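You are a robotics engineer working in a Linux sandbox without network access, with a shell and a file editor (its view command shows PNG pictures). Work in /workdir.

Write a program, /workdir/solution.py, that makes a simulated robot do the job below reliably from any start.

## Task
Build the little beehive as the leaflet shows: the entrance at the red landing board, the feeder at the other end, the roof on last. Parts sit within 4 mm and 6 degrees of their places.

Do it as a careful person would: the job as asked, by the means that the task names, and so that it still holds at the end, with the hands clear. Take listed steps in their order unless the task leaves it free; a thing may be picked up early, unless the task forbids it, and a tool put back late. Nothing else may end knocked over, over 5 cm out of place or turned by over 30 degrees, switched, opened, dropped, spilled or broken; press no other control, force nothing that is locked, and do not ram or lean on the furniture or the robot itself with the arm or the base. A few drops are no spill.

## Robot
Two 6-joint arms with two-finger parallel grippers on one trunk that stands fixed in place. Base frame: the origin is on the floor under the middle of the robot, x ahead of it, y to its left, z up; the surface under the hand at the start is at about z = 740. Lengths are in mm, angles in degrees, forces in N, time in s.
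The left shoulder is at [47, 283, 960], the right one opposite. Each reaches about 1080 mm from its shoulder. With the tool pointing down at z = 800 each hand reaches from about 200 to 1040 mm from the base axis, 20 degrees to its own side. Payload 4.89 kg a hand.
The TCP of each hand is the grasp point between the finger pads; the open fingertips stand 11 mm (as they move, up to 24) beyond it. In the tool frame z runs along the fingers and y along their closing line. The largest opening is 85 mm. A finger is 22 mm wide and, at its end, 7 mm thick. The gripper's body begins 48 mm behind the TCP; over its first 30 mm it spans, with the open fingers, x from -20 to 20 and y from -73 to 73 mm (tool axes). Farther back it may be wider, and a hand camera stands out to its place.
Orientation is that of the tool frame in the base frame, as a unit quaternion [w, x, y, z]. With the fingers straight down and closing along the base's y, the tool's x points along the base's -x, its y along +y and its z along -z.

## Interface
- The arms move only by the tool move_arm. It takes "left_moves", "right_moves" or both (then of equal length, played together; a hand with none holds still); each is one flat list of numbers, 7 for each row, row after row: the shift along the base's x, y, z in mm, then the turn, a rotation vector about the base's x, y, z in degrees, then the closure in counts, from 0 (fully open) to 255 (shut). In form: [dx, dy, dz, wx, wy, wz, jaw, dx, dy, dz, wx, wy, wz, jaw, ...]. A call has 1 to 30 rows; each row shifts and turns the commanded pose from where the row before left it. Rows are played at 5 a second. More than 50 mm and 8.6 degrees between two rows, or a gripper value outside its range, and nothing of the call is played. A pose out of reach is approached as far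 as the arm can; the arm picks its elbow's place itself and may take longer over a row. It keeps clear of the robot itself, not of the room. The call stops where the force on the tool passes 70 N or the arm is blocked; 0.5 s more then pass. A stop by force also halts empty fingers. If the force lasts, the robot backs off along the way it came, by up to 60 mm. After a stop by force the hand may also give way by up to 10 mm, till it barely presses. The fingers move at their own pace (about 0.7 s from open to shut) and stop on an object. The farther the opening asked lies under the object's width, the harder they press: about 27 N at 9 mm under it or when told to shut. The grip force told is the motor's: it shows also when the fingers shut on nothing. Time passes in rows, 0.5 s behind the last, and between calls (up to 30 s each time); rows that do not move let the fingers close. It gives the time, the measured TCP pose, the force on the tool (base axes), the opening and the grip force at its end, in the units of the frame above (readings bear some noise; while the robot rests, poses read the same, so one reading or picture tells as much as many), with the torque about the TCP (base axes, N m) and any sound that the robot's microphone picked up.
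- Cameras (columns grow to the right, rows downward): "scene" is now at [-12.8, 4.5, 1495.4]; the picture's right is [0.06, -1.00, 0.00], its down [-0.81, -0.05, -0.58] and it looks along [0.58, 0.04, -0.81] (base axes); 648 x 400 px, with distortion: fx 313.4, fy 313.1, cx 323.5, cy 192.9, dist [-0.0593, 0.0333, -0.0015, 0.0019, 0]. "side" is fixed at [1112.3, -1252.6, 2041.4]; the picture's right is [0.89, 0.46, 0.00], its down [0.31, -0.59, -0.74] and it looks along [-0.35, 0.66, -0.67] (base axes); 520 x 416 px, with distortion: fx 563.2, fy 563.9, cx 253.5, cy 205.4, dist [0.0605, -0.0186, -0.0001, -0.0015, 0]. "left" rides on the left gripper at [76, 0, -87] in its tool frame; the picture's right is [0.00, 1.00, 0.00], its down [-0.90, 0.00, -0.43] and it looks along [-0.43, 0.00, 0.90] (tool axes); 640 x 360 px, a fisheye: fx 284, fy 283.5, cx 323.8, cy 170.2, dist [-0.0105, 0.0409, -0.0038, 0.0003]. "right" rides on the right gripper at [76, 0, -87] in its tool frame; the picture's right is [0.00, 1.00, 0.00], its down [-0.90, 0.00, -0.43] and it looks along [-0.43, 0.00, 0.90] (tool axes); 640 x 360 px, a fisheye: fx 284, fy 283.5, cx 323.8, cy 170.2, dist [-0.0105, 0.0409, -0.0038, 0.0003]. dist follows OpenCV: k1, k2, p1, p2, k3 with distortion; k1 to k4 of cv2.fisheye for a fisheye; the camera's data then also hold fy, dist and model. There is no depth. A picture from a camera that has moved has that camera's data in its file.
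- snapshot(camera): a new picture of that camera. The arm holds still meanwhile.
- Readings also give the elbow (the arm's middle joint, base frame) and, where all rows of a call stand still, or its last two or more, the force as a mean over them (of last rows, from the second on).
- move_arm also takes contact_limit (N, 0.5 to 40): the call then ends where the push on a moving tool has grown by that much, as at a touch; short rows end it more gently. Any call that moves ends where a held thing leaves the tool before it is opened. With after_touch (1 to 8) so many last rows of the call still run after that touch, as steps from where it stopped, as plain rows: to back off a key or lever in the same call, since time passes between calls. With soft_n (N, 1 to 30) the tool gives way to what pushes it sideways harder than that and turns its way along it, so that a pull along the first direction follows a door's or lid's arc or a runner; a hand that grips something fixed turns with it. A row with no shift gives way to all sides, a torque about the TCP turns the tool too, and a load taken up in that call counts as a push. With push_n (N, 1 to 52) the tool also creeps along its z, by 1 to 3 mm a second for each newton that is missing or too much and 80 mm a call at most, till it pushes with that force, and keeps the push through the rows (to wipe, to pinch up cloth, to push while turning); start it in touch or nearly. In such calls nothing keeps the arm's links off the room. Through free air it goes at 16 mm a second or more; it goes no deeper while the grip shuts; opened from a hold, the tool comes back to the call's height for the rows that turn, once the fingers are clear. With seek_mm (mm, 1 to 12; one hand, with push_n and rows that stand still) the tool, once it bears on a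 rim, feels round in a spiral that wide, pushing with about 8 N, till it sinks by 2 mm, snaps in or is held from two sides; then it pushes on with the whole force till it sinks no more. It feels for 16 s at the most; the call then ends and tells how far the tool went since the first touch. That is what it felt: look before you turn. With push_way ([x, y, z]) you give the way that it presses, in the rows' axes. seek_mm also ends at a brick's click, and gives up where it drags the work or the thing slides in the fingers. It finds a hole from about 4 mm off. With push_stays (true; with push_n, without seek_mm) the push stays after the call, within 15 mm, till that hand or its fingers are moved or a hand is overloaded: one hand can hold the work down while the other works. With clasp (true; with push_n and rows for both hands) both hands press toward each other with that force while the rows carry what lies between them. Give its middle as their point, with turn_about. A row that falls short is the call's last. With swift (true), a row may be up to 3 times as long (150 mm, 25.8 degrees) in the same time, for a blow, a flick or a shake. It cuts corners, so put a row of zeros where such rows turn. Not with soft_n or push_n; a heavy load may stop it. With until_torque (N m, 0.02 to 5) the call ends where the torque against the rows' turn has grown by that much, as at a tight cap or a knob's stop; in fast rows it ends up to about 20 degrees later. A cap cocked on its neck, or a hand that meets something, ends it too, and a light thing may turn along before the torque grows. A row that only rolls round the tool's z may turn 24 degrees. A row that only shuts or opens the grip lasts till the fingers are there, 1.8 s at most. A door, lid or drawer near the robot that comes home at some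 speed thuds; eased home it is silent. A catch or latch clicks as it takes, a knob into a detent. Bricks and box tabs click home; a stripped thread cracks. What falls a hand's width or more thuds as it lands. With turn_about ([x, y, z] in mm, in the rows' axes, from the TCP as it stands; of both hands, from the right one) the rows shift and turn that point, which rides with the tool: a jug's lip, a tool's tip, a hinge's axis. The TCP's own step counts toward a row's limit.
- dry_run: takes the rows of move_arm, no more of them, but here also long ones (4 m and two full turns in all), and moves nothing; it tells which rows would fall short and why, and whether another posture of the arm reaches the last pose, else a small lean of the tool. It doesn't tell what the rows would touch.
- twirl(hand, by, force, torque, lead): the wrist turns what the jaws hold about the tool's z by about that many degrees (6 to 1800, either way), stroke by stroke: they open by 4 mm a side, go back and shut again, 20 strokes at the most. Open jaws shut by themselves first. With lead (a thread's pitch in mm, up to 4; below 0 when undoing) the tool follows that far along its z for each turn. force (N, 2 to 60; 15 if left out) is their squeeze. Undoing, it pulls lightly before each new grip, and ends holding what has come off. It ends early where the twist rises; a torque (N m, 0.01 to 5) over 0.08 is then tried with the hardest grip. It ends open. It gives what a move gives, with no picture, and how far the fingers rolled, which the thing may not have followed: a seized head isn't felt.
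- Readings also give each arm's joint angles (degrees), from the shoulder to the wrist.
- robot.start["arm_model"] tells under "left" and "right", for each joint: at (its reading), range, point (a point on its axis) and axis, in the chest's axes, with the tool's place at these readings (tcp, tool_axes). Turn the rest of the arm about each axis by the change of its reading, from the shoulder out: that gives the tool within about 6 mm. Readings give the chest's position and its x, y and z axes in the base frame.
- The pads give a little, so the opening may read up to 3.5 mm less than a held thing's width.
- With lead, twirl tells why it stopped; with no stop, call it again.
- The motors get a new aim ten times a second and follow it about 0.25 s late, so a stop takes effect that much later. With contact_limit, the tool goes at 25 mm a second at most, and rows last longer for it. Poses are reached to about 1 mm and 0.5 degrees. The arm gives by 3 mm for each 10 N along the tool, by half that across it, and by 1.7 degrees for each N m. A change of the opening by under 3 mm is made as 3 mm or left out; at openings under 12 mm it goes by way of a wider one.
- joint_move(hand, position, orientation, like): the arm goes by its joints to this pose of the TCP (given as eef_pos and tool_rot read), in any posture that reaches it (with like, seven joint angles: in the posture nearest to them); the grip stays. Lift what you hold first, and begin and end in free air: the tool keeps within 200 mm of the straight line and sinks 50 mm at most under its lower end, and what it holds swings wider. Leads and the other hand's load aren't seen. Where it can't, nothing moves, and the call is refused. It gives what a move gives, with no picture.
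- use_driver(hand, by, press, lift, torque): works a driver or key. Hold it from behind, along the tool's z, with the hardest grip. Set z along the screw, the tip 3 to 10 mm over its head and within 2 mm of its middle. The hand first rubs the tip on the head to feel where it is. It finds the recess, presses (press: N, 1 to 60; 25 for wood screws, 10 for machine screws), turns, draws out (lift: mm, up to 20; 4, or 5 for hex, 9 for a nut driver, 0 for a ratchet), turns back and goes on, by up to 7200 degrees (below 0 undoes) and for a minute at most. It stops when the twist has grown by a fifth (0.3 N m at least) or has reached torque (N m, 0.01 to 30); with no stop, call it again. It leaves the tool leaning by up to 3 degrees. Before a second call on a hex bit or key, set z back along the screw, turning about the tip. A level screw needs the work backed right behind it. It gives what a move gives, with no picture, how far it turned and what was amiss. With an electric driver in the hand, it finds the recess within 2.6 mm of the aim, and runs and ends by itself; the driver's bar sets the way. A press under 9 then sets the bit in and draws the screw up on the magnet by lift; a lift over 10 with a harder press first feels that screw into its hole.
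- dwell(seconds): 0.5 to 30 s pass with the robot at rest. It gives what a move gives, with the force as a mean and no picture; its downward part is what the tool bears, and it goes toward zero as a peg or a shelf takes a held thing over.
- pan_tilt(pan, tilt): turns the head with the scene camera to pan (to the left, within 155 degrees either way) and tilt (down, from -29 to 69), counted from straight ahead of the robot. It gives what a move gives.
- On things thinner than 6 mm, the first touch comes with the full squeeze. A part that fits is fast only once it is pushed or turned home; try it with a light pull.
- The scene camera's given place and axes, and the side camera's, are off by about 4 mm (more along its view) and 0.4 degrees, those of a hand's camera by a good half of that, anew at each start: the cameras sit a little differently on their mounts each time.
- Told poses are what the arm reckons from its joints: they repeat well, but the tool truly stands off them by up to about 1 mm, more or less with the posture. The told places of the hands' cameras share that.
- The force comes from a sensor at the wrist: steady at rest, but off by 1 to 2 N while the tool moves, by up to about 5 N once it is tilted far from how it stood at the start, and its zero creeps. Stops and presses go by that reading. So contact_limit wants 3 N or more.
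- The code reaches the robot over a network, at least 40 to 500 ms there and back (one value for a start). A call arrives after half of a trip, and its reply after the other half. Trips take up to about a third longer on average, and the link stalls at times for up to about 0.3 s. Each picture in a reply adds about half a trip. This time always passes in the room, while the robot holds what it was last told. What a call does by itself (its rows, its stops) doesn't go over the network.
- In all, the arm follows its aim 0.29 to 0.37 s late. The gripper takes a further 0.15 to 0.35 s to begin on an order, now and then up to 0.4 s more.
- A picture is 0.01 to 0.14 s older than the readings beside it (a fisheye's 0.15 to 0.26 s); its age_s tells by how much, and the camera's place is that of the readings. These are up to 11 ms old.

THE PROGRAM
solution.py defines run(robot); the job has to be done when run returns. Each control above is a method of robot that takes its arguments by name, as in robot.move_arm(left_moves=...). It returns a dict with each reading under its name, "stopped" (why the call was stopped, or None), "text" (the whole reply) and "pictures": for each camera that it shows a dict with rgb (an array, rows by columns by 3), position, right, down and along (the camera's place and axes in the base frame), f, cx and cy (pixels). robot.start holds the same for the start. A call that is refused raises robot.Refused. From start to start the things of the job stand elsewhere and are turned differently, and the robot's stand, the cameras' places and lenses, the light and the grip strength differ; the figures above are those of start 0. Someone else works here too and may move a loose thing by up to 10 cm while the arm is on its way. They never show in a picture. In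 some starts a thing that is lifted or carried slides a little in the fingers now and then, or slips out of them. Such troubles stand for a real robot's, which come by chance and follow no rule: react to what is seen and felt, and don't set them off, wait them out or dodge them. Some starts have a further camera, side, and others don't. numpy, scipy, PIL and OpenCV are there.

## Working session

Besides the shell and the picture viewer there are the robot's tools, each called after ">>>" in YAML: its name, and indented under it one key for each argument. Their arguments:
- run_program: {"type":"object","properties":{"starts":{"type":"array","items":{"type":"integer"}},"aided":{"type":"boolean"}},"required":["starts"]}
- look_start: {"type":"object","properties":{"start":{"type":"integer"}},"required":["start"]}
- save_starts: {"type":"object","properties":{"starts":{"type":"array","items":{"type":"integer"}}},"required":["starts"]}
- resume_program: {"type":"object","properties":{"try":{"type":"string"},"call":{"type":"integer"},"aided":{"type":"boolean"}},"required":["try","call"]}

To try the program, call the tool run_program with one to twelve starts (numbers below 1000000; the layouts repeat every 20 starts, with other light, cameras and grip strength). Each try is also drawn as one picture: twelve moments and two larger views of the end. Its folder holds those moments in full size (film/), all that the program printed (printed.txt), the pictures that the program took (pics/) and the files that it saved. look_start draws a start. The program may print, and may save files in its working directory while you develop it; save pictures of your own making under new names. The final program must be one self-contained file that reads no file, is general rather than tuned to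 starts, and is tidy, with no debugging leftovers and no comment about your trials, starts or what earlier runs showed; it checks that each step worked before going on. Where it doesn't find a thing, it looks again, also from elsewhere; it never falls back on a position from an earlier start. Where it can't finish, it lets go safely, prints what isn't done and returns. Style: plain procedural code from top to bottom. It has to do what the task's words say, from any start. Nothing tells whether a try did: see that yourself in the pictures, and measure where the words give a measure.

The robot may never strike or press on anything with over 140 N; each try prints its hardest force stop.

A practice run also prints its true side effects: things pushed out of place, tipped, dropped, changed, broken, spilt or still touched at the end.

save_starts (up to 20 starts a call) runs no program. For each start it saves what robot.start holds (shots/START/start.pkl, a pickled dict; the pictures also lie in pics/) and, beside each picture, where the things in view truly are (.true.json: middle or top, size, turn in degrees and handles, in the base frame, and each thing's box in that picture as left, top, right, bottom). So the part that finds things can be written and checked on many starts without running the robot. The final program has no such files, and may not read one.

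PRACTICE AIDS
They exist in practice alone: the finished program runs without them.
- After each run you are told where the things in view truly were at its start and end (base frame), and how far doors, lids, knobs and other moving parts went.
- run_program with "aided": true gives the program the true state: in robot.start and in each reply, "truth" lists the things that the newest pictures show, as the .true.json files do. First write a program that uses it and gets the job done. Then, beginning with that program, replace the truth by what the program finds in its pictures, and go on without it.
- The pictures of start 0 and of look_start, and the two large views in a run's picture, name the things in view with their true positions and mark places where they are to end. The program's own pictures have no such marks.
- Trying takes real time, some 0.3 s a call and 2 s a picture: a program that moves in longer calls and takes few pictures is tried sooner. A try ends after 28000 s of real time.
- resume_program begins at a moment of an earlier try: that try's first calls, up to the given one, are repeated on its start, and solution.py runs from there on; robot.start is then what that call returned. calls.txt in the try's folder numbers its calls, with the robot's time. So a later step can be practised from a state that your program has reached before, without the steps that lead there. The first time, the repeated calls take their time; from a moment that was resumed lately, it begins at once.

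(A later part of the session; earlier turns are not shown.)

View /workdir/v/a.png

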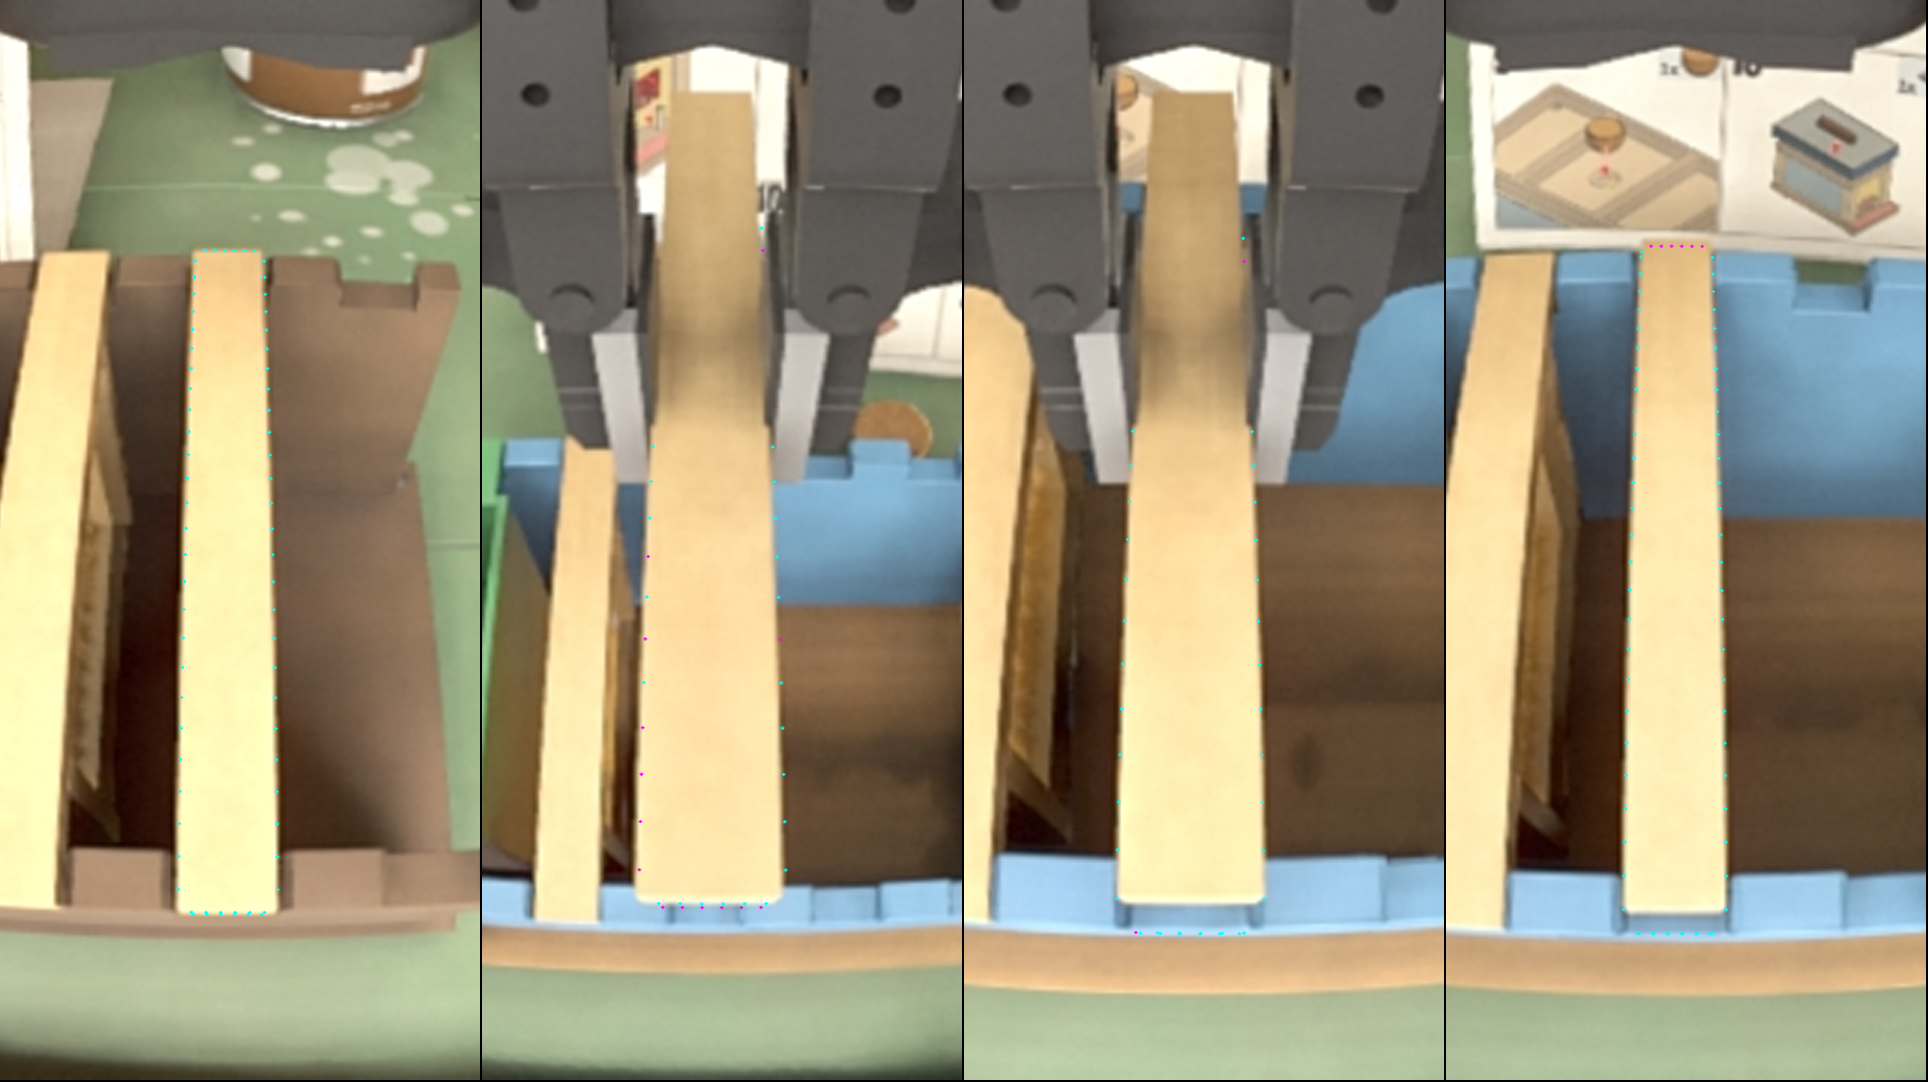

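```bash
cd /workdir; cat > dev/ev.py <<'E'
import sys,re
# events of a run: retries, losses, loose fits adopted
for run in sys.argv[1:]:
    L=open('/workdir/runs/%s/log.txt'%run).read().split('\n'); print('#',run,L[-2][7:]); out=[]; cur=None
    for i,l in enumerate(L):
        t=l[7:].strip()
        if t.startswith('> fit_part'): cur=[t[12:].split(',')[0]+'@'+l[:6].strip()]; out.append(cur)
        if cur is None: cur=['pre']; out.append(cur)
        if t.startswith('height'): cur.append('h%.1f'%float(t[7:]))
        elif t.startswith('> lose'): cur.append('LOSE')
        elif t.startswith('> put_back'): cur.append('PUTBACK')
        elif re.match(r'< (take|sits|sight|lower|search_for) False',t): cur.append(t.split()[1].upper()+'-F')
        elif 'SHORT' in t: cur.append('SHORT')
        elif 'STOP' in t and ' cl' not in t[:20]: cur.append('STOP(%s)'%t.split('STOP')[1][:70])
    print(' | '.join(' '.join(c) for c in out))
E
python dev/ev.py $(cd runs; ls -d 011_*) | cut -c1-1500
```

```text
# 011_start0  END real 411 cpu 30
pre | post@112.2 h-1.4 | post@163.2 h-1.1 | post@204.4 h-1.0 | post@247.6 h-1.0 | side wall@288.9 h8.8 SHORT SHORT SHORT TAKE-F SHORT TAKE-F SHORT TAKE-F SHORT TAKE-F SHORT TAKE-F SHORT TAKE-F SHORT
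# 011_start1  END real 980 cpu 43
pre | post@122.3 h-0.4 | post@164.7 h-0.6 | post@209.9 h-0.2 | post@256.0 h-0.1 | side wall@296.9 h9.4 h-1.2 | side wall@370.9 h-1.3 | plain wall@413.2 h-1.0 | entrance wall@458.3 h1.4 | slide@500.8 h0.4 | feeder@563.1 h-0.0 | frame@608.4 h7.2 | frame@647.9 h5.3 | frame@685.8 h0.8 | frame@725.1 h0.1 | frame@764.3 h1.0 | crown board@803.1 h-0.5 | cork@838.9 h-0.1 | roof@879.9 h0.3
# 011_start10  END real 862 cpu 41
pre | post@76.7 h-0.6 | post@136.7 h-0.3 | post@178.6 h-0.1 | post@225.7 h-0.6 | side wall@266.0 h-1.4 | side wall@310.9 h-0.9 | plain wall@353.6 h-0.8 | entrance wall@397.5 h1.0 | slide@438.6 h0.0 | feeder@498.5 h0.2 | frame@542.9 h4.7 | frame@581.1 h6.1 | frame@617.4 h0.2 | frame@656.6 h0.2 | frame@694.5 h0.3 | crown board@732.3 h-0.2 | cork@767.2 h0.5 | roof@803.0 h0.8
# 011_start11  END real 382 cpu 27
pre | post@118.1 h0.3 | post@170.3 h0.1 | post@212.8 h0.3 | post@258.2 SHORT TAKE-F SHORT TAKE-F SHORT TAKE-F SHORT TAKE-F SHORT TAKE-F SHORT TAKE-F PUTBACK
# 011_start12  END real 1001 cpu 43
pre | post@117.9 h-0.2 | post@170.1 h13.4 h13.0 h-0.1 | post@230.0 h-0.0 | post@276.1 h-0.4 | side wall@319.5 h2.5 h-1.3 | side wall@405.6 h-1.3 | plain wall@450.0 h-1.3 | entrance wall@491.7 h-0.1 | slide@533.7 h-0.7 | feeder@580.5 h-0.3 | frame@648.0 h7.4 | frame@684.3 h6.0 | frame@722.0 h0.1 | frame@761.6 h0.3 | frame@801.2 h1.1 | crown board@839.8 h-1.1 | cork@876.2 h1.2 | roof@912.2 h0.5
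# 011_start14  END real 1377 cpu 51
pre | post@121.6 h-0.2 | post@175.8 h-0.5 | post@219.2 h-0.4 | post@266.6 h0.3 | side wall@311.6 h3.6 h-1.2 | side wall@393.4 h-1.3 | plain wall@443.2 h-1.4 | entrance wall@486.5 h-1.2 | slide@531.5 h0.8 | feeder@580.2 h5.5 h5.4 h5.6 h5.7 h5.7 h5.7 h5.4 h5.7 h6.0 h5.7 h6.1 h6.1 LOWER-F PUTBACK h5.7 h5.8 h5.9 h6.1 h6.4 h6.7 h6.2 h6.4 h6.6 h6.4 h6.9 h6.5 LOWER-F PUTBACK LOSE TAKE-F h-0.7 | frame@1023.9 h5.6 | frame@1065.2 h5.2 | frame@1104.7 h0.1 | frame@1145.6 h0.1 | frame@1186.6 h-0.1 | crown board@1226.2 h-0.1 | cork@1263.7 h-0.3 | roof@1302.2 h-0.0
# 011_start19  END real 893 cpu 40
pre | post@86.6 h-0.1 | post@150.0 h-0.1 | post@196.3 h-0.2 | post@245.0 h-0.2 | side wall@293.3 h-0.6 | side wall@338.8 h-1.2 | plain wall@382.9 h-1.0 | entrance wall@431.1 h1.2 | slide@476.3 h0.7 | feeder@542.7 h0.4 | frame@587.0 h5.9 | frame@626.6 h5.5 | frame@667.9 h0.1 | frame@711.5 h0.4 | frame@754.3 h0.7 | crown board@796.1 h-0.3 | cork@835.6 h0.5 | roof@875.8 h0.1
# 011_start2  END real 1603 cpu 52
pre | post@131.3 h0.0 | post@177.0 h0.0 | post@225.3 h-0.1 | post@274.1 h0.1 | side wall@321.8 h3.0 h-0.5 | side wall@404.2 h-0.3 | plain wall@455.2 h2.0 h1.6 | entrance wall@517.2 h3.3 h3.7 h3.6 h3.5 h3.3 h3.2 h4.1 h3.7 h3.1 h112.5 h112.6 h3.1 LOWER-F PUTBACK h3.2 h3.0 h3.0 h3.2 h2.0 SITS-F h123.1 h123.5 h0.5 | slide@946.4 h-0.0 | feeder@995.7 h-0.7 | frame@1039.5 h6.9 | frame@1080.3 h5.4 | frame@1119.7 h1.9 | frame@1162.2 h-0.5 | frame@1204.7 h-1.0 | crown board@1246.4 h5.8 h6.5 h6.6 h6.2 h6.5 h6.7 h6.7 h5.7 h-0.4 | cork@1369.0 h-0.4 | roof@1408.0 h0.4
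# 011_start3  END real 922 cpu 44
pre | post@77.4 h-0.1 | post@138.2 h0.0 | post@180.1 h-1.3 | post@223.5 h-0.1 | side wall@264.7 h-1.3 | side wall@309.5 h-1.2 | plain wall@352.1 h-1.5 | entrance wall@392.6 h0.6 | slide@433.9 h-0.6 | feeder@493.9 h0.9 | frame@537.8 h5.1 | frame@572.6 h6.2 | frame@609.2 h-0.2 | frame@647.4 h0.3 | frame@685.5 h0.0 | crown board@722.9 SHORT LOSE TAKE-F STOP( row 1 (right hand): the force on the tool passed its limit at 70 N (t) LOSE TAKE-F h-0.2 | cork@812.6 h0.4 | roof@848.1 h0.7
# 011_start7  END real 924 cpu 41
pre | post@79.4 h0.1 | post@152.8 h0.1 | post@195.8 h-0.5 | post@239.8 h13.0 h-0.8 | side wall@291.4 h-1.5 | side wall@350.4 h-1.1 | plain wall@395.0 h-1.1 | entrance wall@439.3 h0.2 | slide@480.8 h-0.2 | feeder@541.7 h0.2 | frame@587.6 h5.9 | frame@627.3 h6.3 | frame@664.8 h-1.4 | frame@703.7 h0.2 | frame@742.4 h-0.4 | crown board@780.6 h-0.5 | cork@816.7 h-0.3 | roof@852.0 h0.3
# 011_start8  END real 934 cpu 42
pre | post@86.0 h0.2 | post@150.3 h-0.2 | post@198.4 h-0.0 | post@247.0 h0.6 | side wall@291.7 h-0.3 | side wall@337.3 h0.2 | plain wall@379.6 h-0.9 | entrance wall@426.4 h1.8 | slide@469.7 h-0.4 | feeder@534.6 h-0.1 | frame@582.1 h7.0 | frame@624.3 h6.0 | frame@663.0 h-0.9 | frame@705.1 h-0.3 | frame@746.3 h-0.9 | crown board@787.5 h-1.0 | cork@825.5 h0.0 | roof@865.2 h0.1
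# 011_start9  END real 1131 cpu 53
pre | post@114.4 h-0.5 | post@164.3 h-0.8 | post@204.8 h-0.1 | post@249.1 h0.5 | side wall@290.4 h3.3 h-1.4 | side wall@369.1 h-1.1 | plain wall@409.1 h-1.0 | entrance wall@452.4 h1.0 | slide@492.6 h0.8 | feeder@537.6 h-0.4 | frame@597.6 h7.4 | frame@636.9 h6.5 | frame@671.1 h0.9 | frame@709.5 h0.8 | frame@747.3 h1.2 | crown board@784.8 h-0.6 | cork@820.2 h2.1 h2.6 h2.2 h11.2 h10.2 h10.2 h10.1 h10.0 h10.2 h6.9 h7.0 h6.8 LOWER-F PUTBACK LOSE SEARCH_FOR-F TAKE-F SEARCH_FOR-F
```

```bash
cd /workdir; p(){ awk -v a=$2 -v b=$3 '$1+0>=a && $1+0<=b' runs/$1/log.txt | grep -v '> sight\|< sight\|> let_go\|< let_go\|> deliver\|> lower\|> choose' | sed 's/  */ /g' | cut -c1-190; }; p 011_start14 580 625; echo; p 011_start2 470 560
```

```text
 580.2 . 220 l 4 [634.9, -141.7, 859.3] err [-0.1, -0.1, -0.4] [-0.5, -0.0, 0.0] F [0.4, 0.2, 0.9] [-0.02, 0.06, -0.03] w 85.2 0.0 
 580.2 > sits (left, slide[634.9, -115.1, 764.1, 0.1, 0.1, 0.5]m0.59, floor[634.8, 10.5, 763.2, 0.0, -0.0, -90.0])
 580.2 LOOK 56 left
 580.2 fit floor d [-0.12, 0.03, -0.04, -0.0, 0.0, 0.02] sup 0.41 n 348 [634.8, 10.7, 763.2, 0.0, -0.0, -89.9]
 580.2 fit slide d [-0.48, -0.05, -0.14, 0.77, -0.1, 0.05] sup 0.47 n 90 [634.5, -114.6, 763.2, 0.8, -0.1, 0.1]
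 580.2 < sits True slide[634.5, -114.6, 763.2, 0.8, -0.1, 0.1]m0.47
 580.2 < deliver True
 580.2 < fit_part True
 580.2 > fit_part (feeder, [-90.0, 0.0, 15.5, 0.0, 0.0, 90.0])
 580.2 < choose (right, feeder[702.4, -226.8, 750.9, -0.3, -0.1, -0.1]m0.43, grip[-0.0, 10.9, 94.2, 180.0, 0.0, 180.0], [-90.0, 0.0, 15.5, 0.0, 0.0, -90.0])
 580.2 > park (left)
 586.1 . 222 l 22 [525.1, 409.9, 1073.4] err [0.3, -0.8, 0.2] [-0.1, -0.1, -0.3] F [0.0, -0.4, 0.7] [0.06, -0.01, -0.02] w 85.2 0.0 
 586.1 < park None
 586.1 > measure_hive (right)
 591.5 . 223 r 22 [635.3, 10.5, 972.0] err [0.5, -0.2, -0.2] [-0.3, 0.3, -0.4] F [0.9, 0.5, 0.8] [-0.07, 0.13, 0.01] w 85.2 0.0 
 591.5 LOOK 57 right
 598.7 . 225 r 29 [635.5, 10.6, 972.4] err [0.7, -0.1, 0.2] [0.0, 0.2, 0.3] F [0.8, 0.2, 0.7] [-0.03, 0.12, -0.04] w 85.2 0.0 
 598.7 LOOK 58 right
 598.7 fit floor d [1.61, 0.1, -0.41, 0.0, -0.0, -0.16] sup 0.45 n 2069 [634.9, 9.0, 762.8, 0.0, -0.0, -90.1]
 598.7 < measure_hive None
 598.7 > take (right, feeder[702.4, -226.8, 750.9, -0.3, -0.1, -0.1]m0.43, grip[-0.0, 10.9, 94.2, 180.0, 0.0, 180.0])
 604.5 . 227 r 21 [702.2, -215.4, 890.1] err [0.1, -0.1, 0.1] [-0.1, 0.0, -0.2] F [0.9, 0.6, 0.6] [-0.09, 0.14, 0.0] w 85.2 0.0 
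 604.5 LOOK 59 right
 604.5 fit feeder d [-0.99, 1.11, -0.03, -0.0, 0.01, 0.05] sup 0.52 n 246 [701.4, -225.7, 750.9, -0.3, -0.1, -0.1]
 607.7 . 229 r 4 [702.2, -215.4, 890.2] err [0.0, 0.0, 0.1] [-0.0, -0.0, -0.0] F [0.9, 0.7, 0.6] [-0.1, 0.13, -0.01] w 7.6 0.0 
 609.2 . 230 r 3 [701.0, -214.3, 872.7] err [-0.1, -0.1, -0.3] [0.4, 0.0, 0.3] F [1.2, 0.6, -0.5] [-0.09, 0.18, -0.02] w 7.6 0.0 
 612.3 . 231 r 11 cl6 [701.5, -214.1, 845.1] err [0.3, 0.3, 0.1] [-0.1, 0.0, -0.3] F [1.0, 0.6, 0.6] [-0.09, 0.14, -0.01] w 7.6 0.0 
 614.4 . 232 r 4 [701.5, -214.1, 845.2] err [0.0, 0.0, 0.1] [-0.0, -0.0, -0.0] F [0.7, 0.8, 1.0] [-0.14, 0.09, 0.0] w 2.8 32.0 
 616.5 . 233 r 6 [701.3, -214.3, 870.1] err [-0.2, -0.2, -0.1] [-0.0, -0.0, -0.0] F [1.0, 0.6, -0.5] [-0.08, 0.16, -0.02] w 2.8 32.0 
 616.5 < take True feeder[0.3, -10.9, 94.3, 180.0, 0.0, 180.0]m0.52
 623.4 . 234 r 30 [634.8, 89.9, 998.0] err [0.1, 1.7, -0.0] [0.4, 0.2, 0.2] F [1.1, 0.4, -0.8] [-0.05, 0.15, -0.01] w 2.8 32.0 
 624.9 . 235 r 3 [634.7, 89.9, 998.1] err [-0.1, 0.0, 0.1] [-0.0, -0.0, 0.0] F [0.7, 0.2, -0.8] [-0.03, 0.1, 0.0] w 2.8 32.0 
 624.9 LOOK 60 right
 624.9 fit feeder right d [-0.12, 0.44, -0.1, -0.24, -0.1, 0.12] sup 0.30 n 139 [0.1, -10.1, 94.2, -179.8, 0.1, -179.9]
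 624.9 fit feeder right d [0.03, 0.47, -1.14, -0.49, -0.25, 0.23] sup 0.34 n 138 [0.0, -9.7, 93.2, -179.5, 0.3, -179.8]
 624.9 fit feeder right d [-0.6, 0.38, 8.4, -0.55, -0.82, -0.02] sup 0.37 n 140 [-1.5, -9.7, 102.8, -179.4, 0.8, 180.0]
 624.9 fit floor d [-0.01, -0.3, 0.17, 0.0, -0.0, 0.02] sup 0.46 n 961 [634.6, 9.1, 762.9, 0.0, -0.0, -90.1]

 470.3 . 171 l 4 [518.4, 288.2, 852.7] err [0.0, 0.1, 0.0] [-0.5, 0.0, -0.1] F [-0.7, 0.0, 0.8] [-0.04, -0.01, 0.0] w 9.9 41.0 
 472.4 . 172 l 6 [518.2, 288.3, 877.6] err [-0.2, 0.1, -0.1] [-0.0, 0.0, -0.0] F [0.1, 0.0, -0.7] [0.0, 0.04, 0.01] w 9.9 41.0 
 472.4 < take True plain wall[-0.5, 0.0, 106.1, 180.0, 0.0, -0.0]m0.70
 477.4 . 173 l 20 [484.7, 27.1, 1013.4] err [-0.4, -0.7, -0.5] [0.2, -0.0, -0.1] F [-0.7, 0.3, -0.4] [-0.06, -0.07, 0.0] w 9.9 40.0 
 480.0 . 174 l 8 cl8 [485.1, 28.3, 992.4] err [-0.0, 0.5, 0.5] [-0.1, 0.1, 0.3] F [-0.3, 0.0, -0.1] [0.02, -0.03, 0.03] w 9.9 41.0 
 480.0 LOOK 44 left
 480.0 fit plain wall left d [0.32, 0.05, 0.1, 0.01, -0.0, 0.07] sup 0.54 n 26 [-0.1, 0.0, 106.2, -180.0, -0.0, 0.1]
 480.0 fit plain wall left d [-1.56, 0.11, 1.68, 0.03, 1.22, 0.23] sup 0.64 n 27 [0.0, 0.1, 107.8, -180.0, 1.2, 0.2]
 480.0 fit plain wall left d [-1.97, 0.14, 3.56, 0.21, 1.37, 0.14] sup 0.68 n 28 [-0.1, -0.2, 109.7, -179.8, 1.4, 0.1]
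 480.0 fit floor d [-0.61, -0.34, -0.04, -0.0, -0.0, 0.04] sup 0.58 n 1033 [485.4, -89.6, 763.7, -0.0, 0.0, -89.9]
 482.8 . 176 l 6 cl8 [482.9, 28.6, 986.0] err [0.0, 0.3, 0.5] [-0.4, 0.1, 0.0] F [-0.3, -0.4, 0.3] [0.07, -0.02, 0.01] w 9.9 41.0 
 489.7 . 177 l 30 cl10 [483.2, 28.4, 879.8] err [0.3, 0.1, -1.2] [0.2, 0.1, 0.0] F [-0.3, 0.7, -0.1] [-0.08, -0.04, 0.02] w 9.9 41.0 
 492.2 . 178 l 9 cl10 [483.8, 28.2, 873.5] err [0.6, -0.2, 6.2] [-0.0, 0.1, 0.0] F [-0.3, 0.2, 1.6] [0.0, 0.19, -0.01] w 9.9 41.0 STOP row 9 (left hand): row's line
 492.2 height 2.02
 496.2 . 179 l 15 [482.9, 28.4, 999.6] err [-0.9, 0.2, 0.1] [0.0, 0.0, 0.0] F [0.1, 0.3, -1.4] [-0.04, 0.04, 0.0] w 9.9 42.0 
 498.0 . 180 l 4 cl8 [482.8, 28.5, 994.3] err [-0.1, 0.2, 0.8] [0.2, -0.3, 0.0] F [-0.3, 0.2, -0.2] [-0.02, -0.02, 0.02] w 9.9 41.0 
 498.0 LOOK 45 left
 498.0 fit plain wall left d [-0.07, -0.02, 0.02, -0.0, 0.24, -0.02] sup 0.62 n 28 [0.3, 0.0, 107.8, -180.0, 1.5, 0.2]
 498.0 fit plain wall left d [-0.36, 0.01, 1.18, -0.03, 0.47, -0.01] sup 0.66 n 29 [0.5, 0.1, 109.0, -180.0, 1.7, 0.2]
 498.0 fit plain wall left d [-0.56, 0.06, 2.1, -0.11, 0.56, -0.03] sup 0.68 n 29 [0.4, 0.3, 109.9, 179.9, 1.8, 0.2]
 498.0 fit floor d [0.34, 0.27, -0.0, -0.0, -0.0, 0.09] sup 0.57 n 1078 [485.6, -89.9, 763.7, -0.0, 0.0, -89.8]
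 500.9 . 182 l 7 cl8 [482.9, 27.7, 984.9] err [0.0, -0.2, -0.6] [0.2, -0.0, -0.1] F [-0.3, 0.3, 0.0] [-0.03, -0.02, 0.01] w 9.9 41.0 
 507.9 . 183 l 30 cl10 [482.5, 27.9, 875.7] err [-0.4, -0.0, -0.6] [-0.4, 0.1, -0.1] F [-0.5, 0.2, -0.2] [-0.03, -0.07, 0.02] w 9.9 40.0 
 510.1 . 184 l 7 cl10 [483.6, 27.5, 873.1] err [1.1, -0.4, 5.3] [0.0, 0.3, -0.1] F [0.0, -0.2, 0.6] [0.0, -0.02, 0.01] w 9.9 41.0 STOP row 7 (left hand): row's line
 510.1 height 1.61
 510.1 < lower True
 512.3 . 185 l 4 [482.4, 27.7, 873.2] err [-1.2, 0.2, 0.1] [0.0, -0.3, 0.0] F [0.3, 0.1, 0.5] [0.0, 0.07, 0.02] w 14.0 0.0 
 514.7 . 186 l 7 [482.0, 28.1, 918.2] err [0.7, 0.1, 0.0] [0.0, 0.0, -0.0] F [-0.3, 0.0, -0.1] [0.0, -0.02, 0.0] w 14.0 0.0 
 517.2 . 187 l 4 [482.0, 28.1, 918.3] err [0.0, 0.0, 0.1] [0.0, 0.0, -0.0] F [-0.3, -0.3, -0.1] [0.05, -0.01, 0.0] w 85.3 0.0 
 517.2 > sits (left, plain wall[485.2, 26.9, 765.3, 0.4, -0.4, -180.0]m0.70, floor[485.6, -89.9, 763.7, -0.0, 0.0, -89.8])
 517.2 LOOK 46 left
 517.2 fit floor d [-0.05, 0.14, -0.14, -0.0, -0.0, 0.07] sup 0.57 n 1016 [485.8, -89.9, 763.5, -0.0, 0.0, -89.7]
 517.2 fit plain wall d [-0.71, 0.24, 0.09, -0.12, -0.44, -0.08] sup 0.75 n 48 [485.5, 28.0, 763.6, -0.1, -0.4, -179.8]
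 517.2 < sits True plain wall[485.5, 28.0, 763.6, -0.1, -0.4, -179.8]m0.75
 517.2 < deliver True
 517.2 < fit_part True
 517.2 > fit_part (entrance wall, [118.0, 0.0, 0.0, 0.0, 0.0, 90.0])
 517.2 < choose (left, entrance wall[517.9, 148.0, 748.7, -0.0, 0.0, -90.0]m0.56, grip[-0.0, 0.0, 106.4, 180.0, 0.0, 180.0], [118.0, 0.0, 0.0, 0.0, 0.0, 90.0])
 517.2 > take (left, entrance wall[517.9, 148.0, 748.7, -0.0, 0.0, -90.0]m0.56, grip[-0.0, 0.0, 106.4, 180.0, 0.0, 180.0])
 522.4 . 189 l 18 [517.9, 147.6, 899.6] err [-0.1, -0.3, -0.5] [-0.3, -0.1, 0.1] F [-0.1, 0.2, 0.4] [-0.02, -0.01, 0.01] w 85.3 0.0 
 522.4 LOOK 47 left
 522.4 fit entrance wall d [0.35, 0.37, -0.03, 0.07, 0.02, -0.09] sup 0.58 n 118 [518.3, 147.6, 748.7, 0.0, 0.0, -90.1]
 525.4 . 191 l 4 [517.9, 147.5, 899.7] err [0.0, -0.1, 0.1] [0.5, 0.0, 0.0] F [-0.4, -0.4, 0.3] [0.07, -0.05, 0.02] w 22.4 0.0 
 527.0 . 192 l 3 [518.2, 147.9, 887.0] err [-0.0, 0.3, -0.1] [-0.3, -0.0, 0.2] F [-0.4, 0.0, 0.8] [0.01, -0.04, 0.01] w 22.4 0.0 
 530.3 . 193 l 12 cl6 [517.9, 147.8, 855.4] err [-0.4, 0.2, 0.3] [0.2, -0.0, -0.3] F [-0.2, -0.1, 0.5] [0.02, -0.02, 0.02] w 22.4 0.0 
 532.7 . 194 l 4 [517.9, 147.9, 855.4] err [0.0, 0.1, 0.0] [0.0, -0.0, -0.0] F [-0.1, -0.1, 0.9] [-0.03, 0.02, 0.0] w 9.9 41.0 
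 534.8 . 195 l 6 [517.9, 147.8, 880.2] err [0.0, -0.1, -0.2] [0.0, -0.0, 0.0] F [-0.2, 0.0, -0.9] [0.01, -0.02, 0.0] w 9.9 41.0 
 534.8 < take True entrance wall[-0.2, 0.0, 106.7, 180.0, 0.0, 180.0]m0.58
 539.6 . 196 l 19 [485.5, -208.6, 1014.3] err [-0.6, -0.7, 0.0] [-0.1, -0.0, 0.1] F [-0.4, 0.4, -0.6] [-0.06, -0.03, 0.0] w 9.9 41.0 
 542.2 . 197 l 8 cl8 [486.4, -207.6, 992.5] err [0.3, 0.3, 0.2] [-0.1, -0.1, 0.1] F [-0.1, 0.2, -0.1] [-0.03, 0.01, 0.02] w 9.9 41.0 
 542.2 LOOK 48 left
 542.2 fit entrance wall left d [0.06, 0.24, 0.11, -0.15, 0.06, 0.11] sup 0.36 n 83 [-0.1, 0.5, 106.8, -179.8, -0.1, -179.9]
 542.2 fit entrance wall left d [0.86, 0.18, 4.21, -0.34, -0.38, 0.32] sup 0.50 n 84 [0.0, 0.7, 110.9, -179.7, 0.4, -179.7]
 542.2 fit entrance wall left d [1.55, 0.2, 5.43, -0.31, -1.05, 0.33] sup 0.51 n 81 [-0.4, 0.7, 112.1, -179.7, 1.0, -179.7]
 542.2 fit floor d [0.27, -0.8, -0.14, -0.0, 0.0, 0.01] sup 0.53 n 1082 [485.0, -90.2, 763.4, -0.0, 0.0, -89.7]
 545.0 . 199 l 6 cl8 [486.9, -207.8, 988.1] err [0.6, 0.4, -0.2] [0.3, 0.1, -0.2] F [0.2, 0.2, 0.1] [-0.04, 0.06, 0.02] w 9.9 40.0 
 552.0 . 200 l 30 cl10 [485.8, -208.0, 878.1] err [-0.5, 0.2, -1.1] [-0.0, 0.1, 0.2] F [-0.3, 1.2, -0.1] [0.07, -0.06, -0.04] w 9.9 41.0 
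 554.1 . 201 l 8 cl10 [485.5, -208.2, 877.6] err [-0.3, -0.2, 7.4] [0.0, -0.1, 0.0] F [0.0, 1.0, 0.4] [0.1, -0.11, -0.06] w 9.9 41.0 STOP row 7 (left hand): row's line
 554.1 height 3.27
 558.0 . 202 l 15 [485.9, -208.5, 1002.9] err [0.4, -0.3, 0.6] [-0.1, 0.1, 0.1] F [-0.3, -0.3, -1.1] [0.05, -0.03, 0.01] w 9.9 41.0 
 559.9 . 203 l 4 cl8 [486.9, -208.6, 996.3] err [0.6, -0.4, -0.0] [-0.1, 0.1, -0.1] F [-0.7, -0.5, -0.5] [0.08, -0.08, 0.03] w 9.9 41.0 
 559.9 LOOK 49 left
 559.9 fit entrance wall left d [-0.07, 0.1, 0.08, -0.21, -0.08, -0.05] sup 0.51 n 82 [-0.2, 1.2, 111.0, -179.5, 0.5, -179.7]
 559.9 fit entrance wall left d [-0.95, 0.09, 1.19, -0.34, 0.33, -0.12] sup 0.53 n 87 [-0.4, 1.4, 112.1, -179.3, 0.0, -179.8]
 559.9 fit entrance wall left d [-0.39, 0.09, 1.86, -0.38, -0.01, -0.08] sup 0.52 n 82 [-0.4, 1.5, 112.8, -179.3, 0.4, -179.8]
 559.9 fit floor d [0.26, 0.09, -0.17, -0.0, 0.0, -0.03] sup 0.54 n 1088 [485.1, -90.4, 763.2, -0.0, 0.0, -89.8]
```

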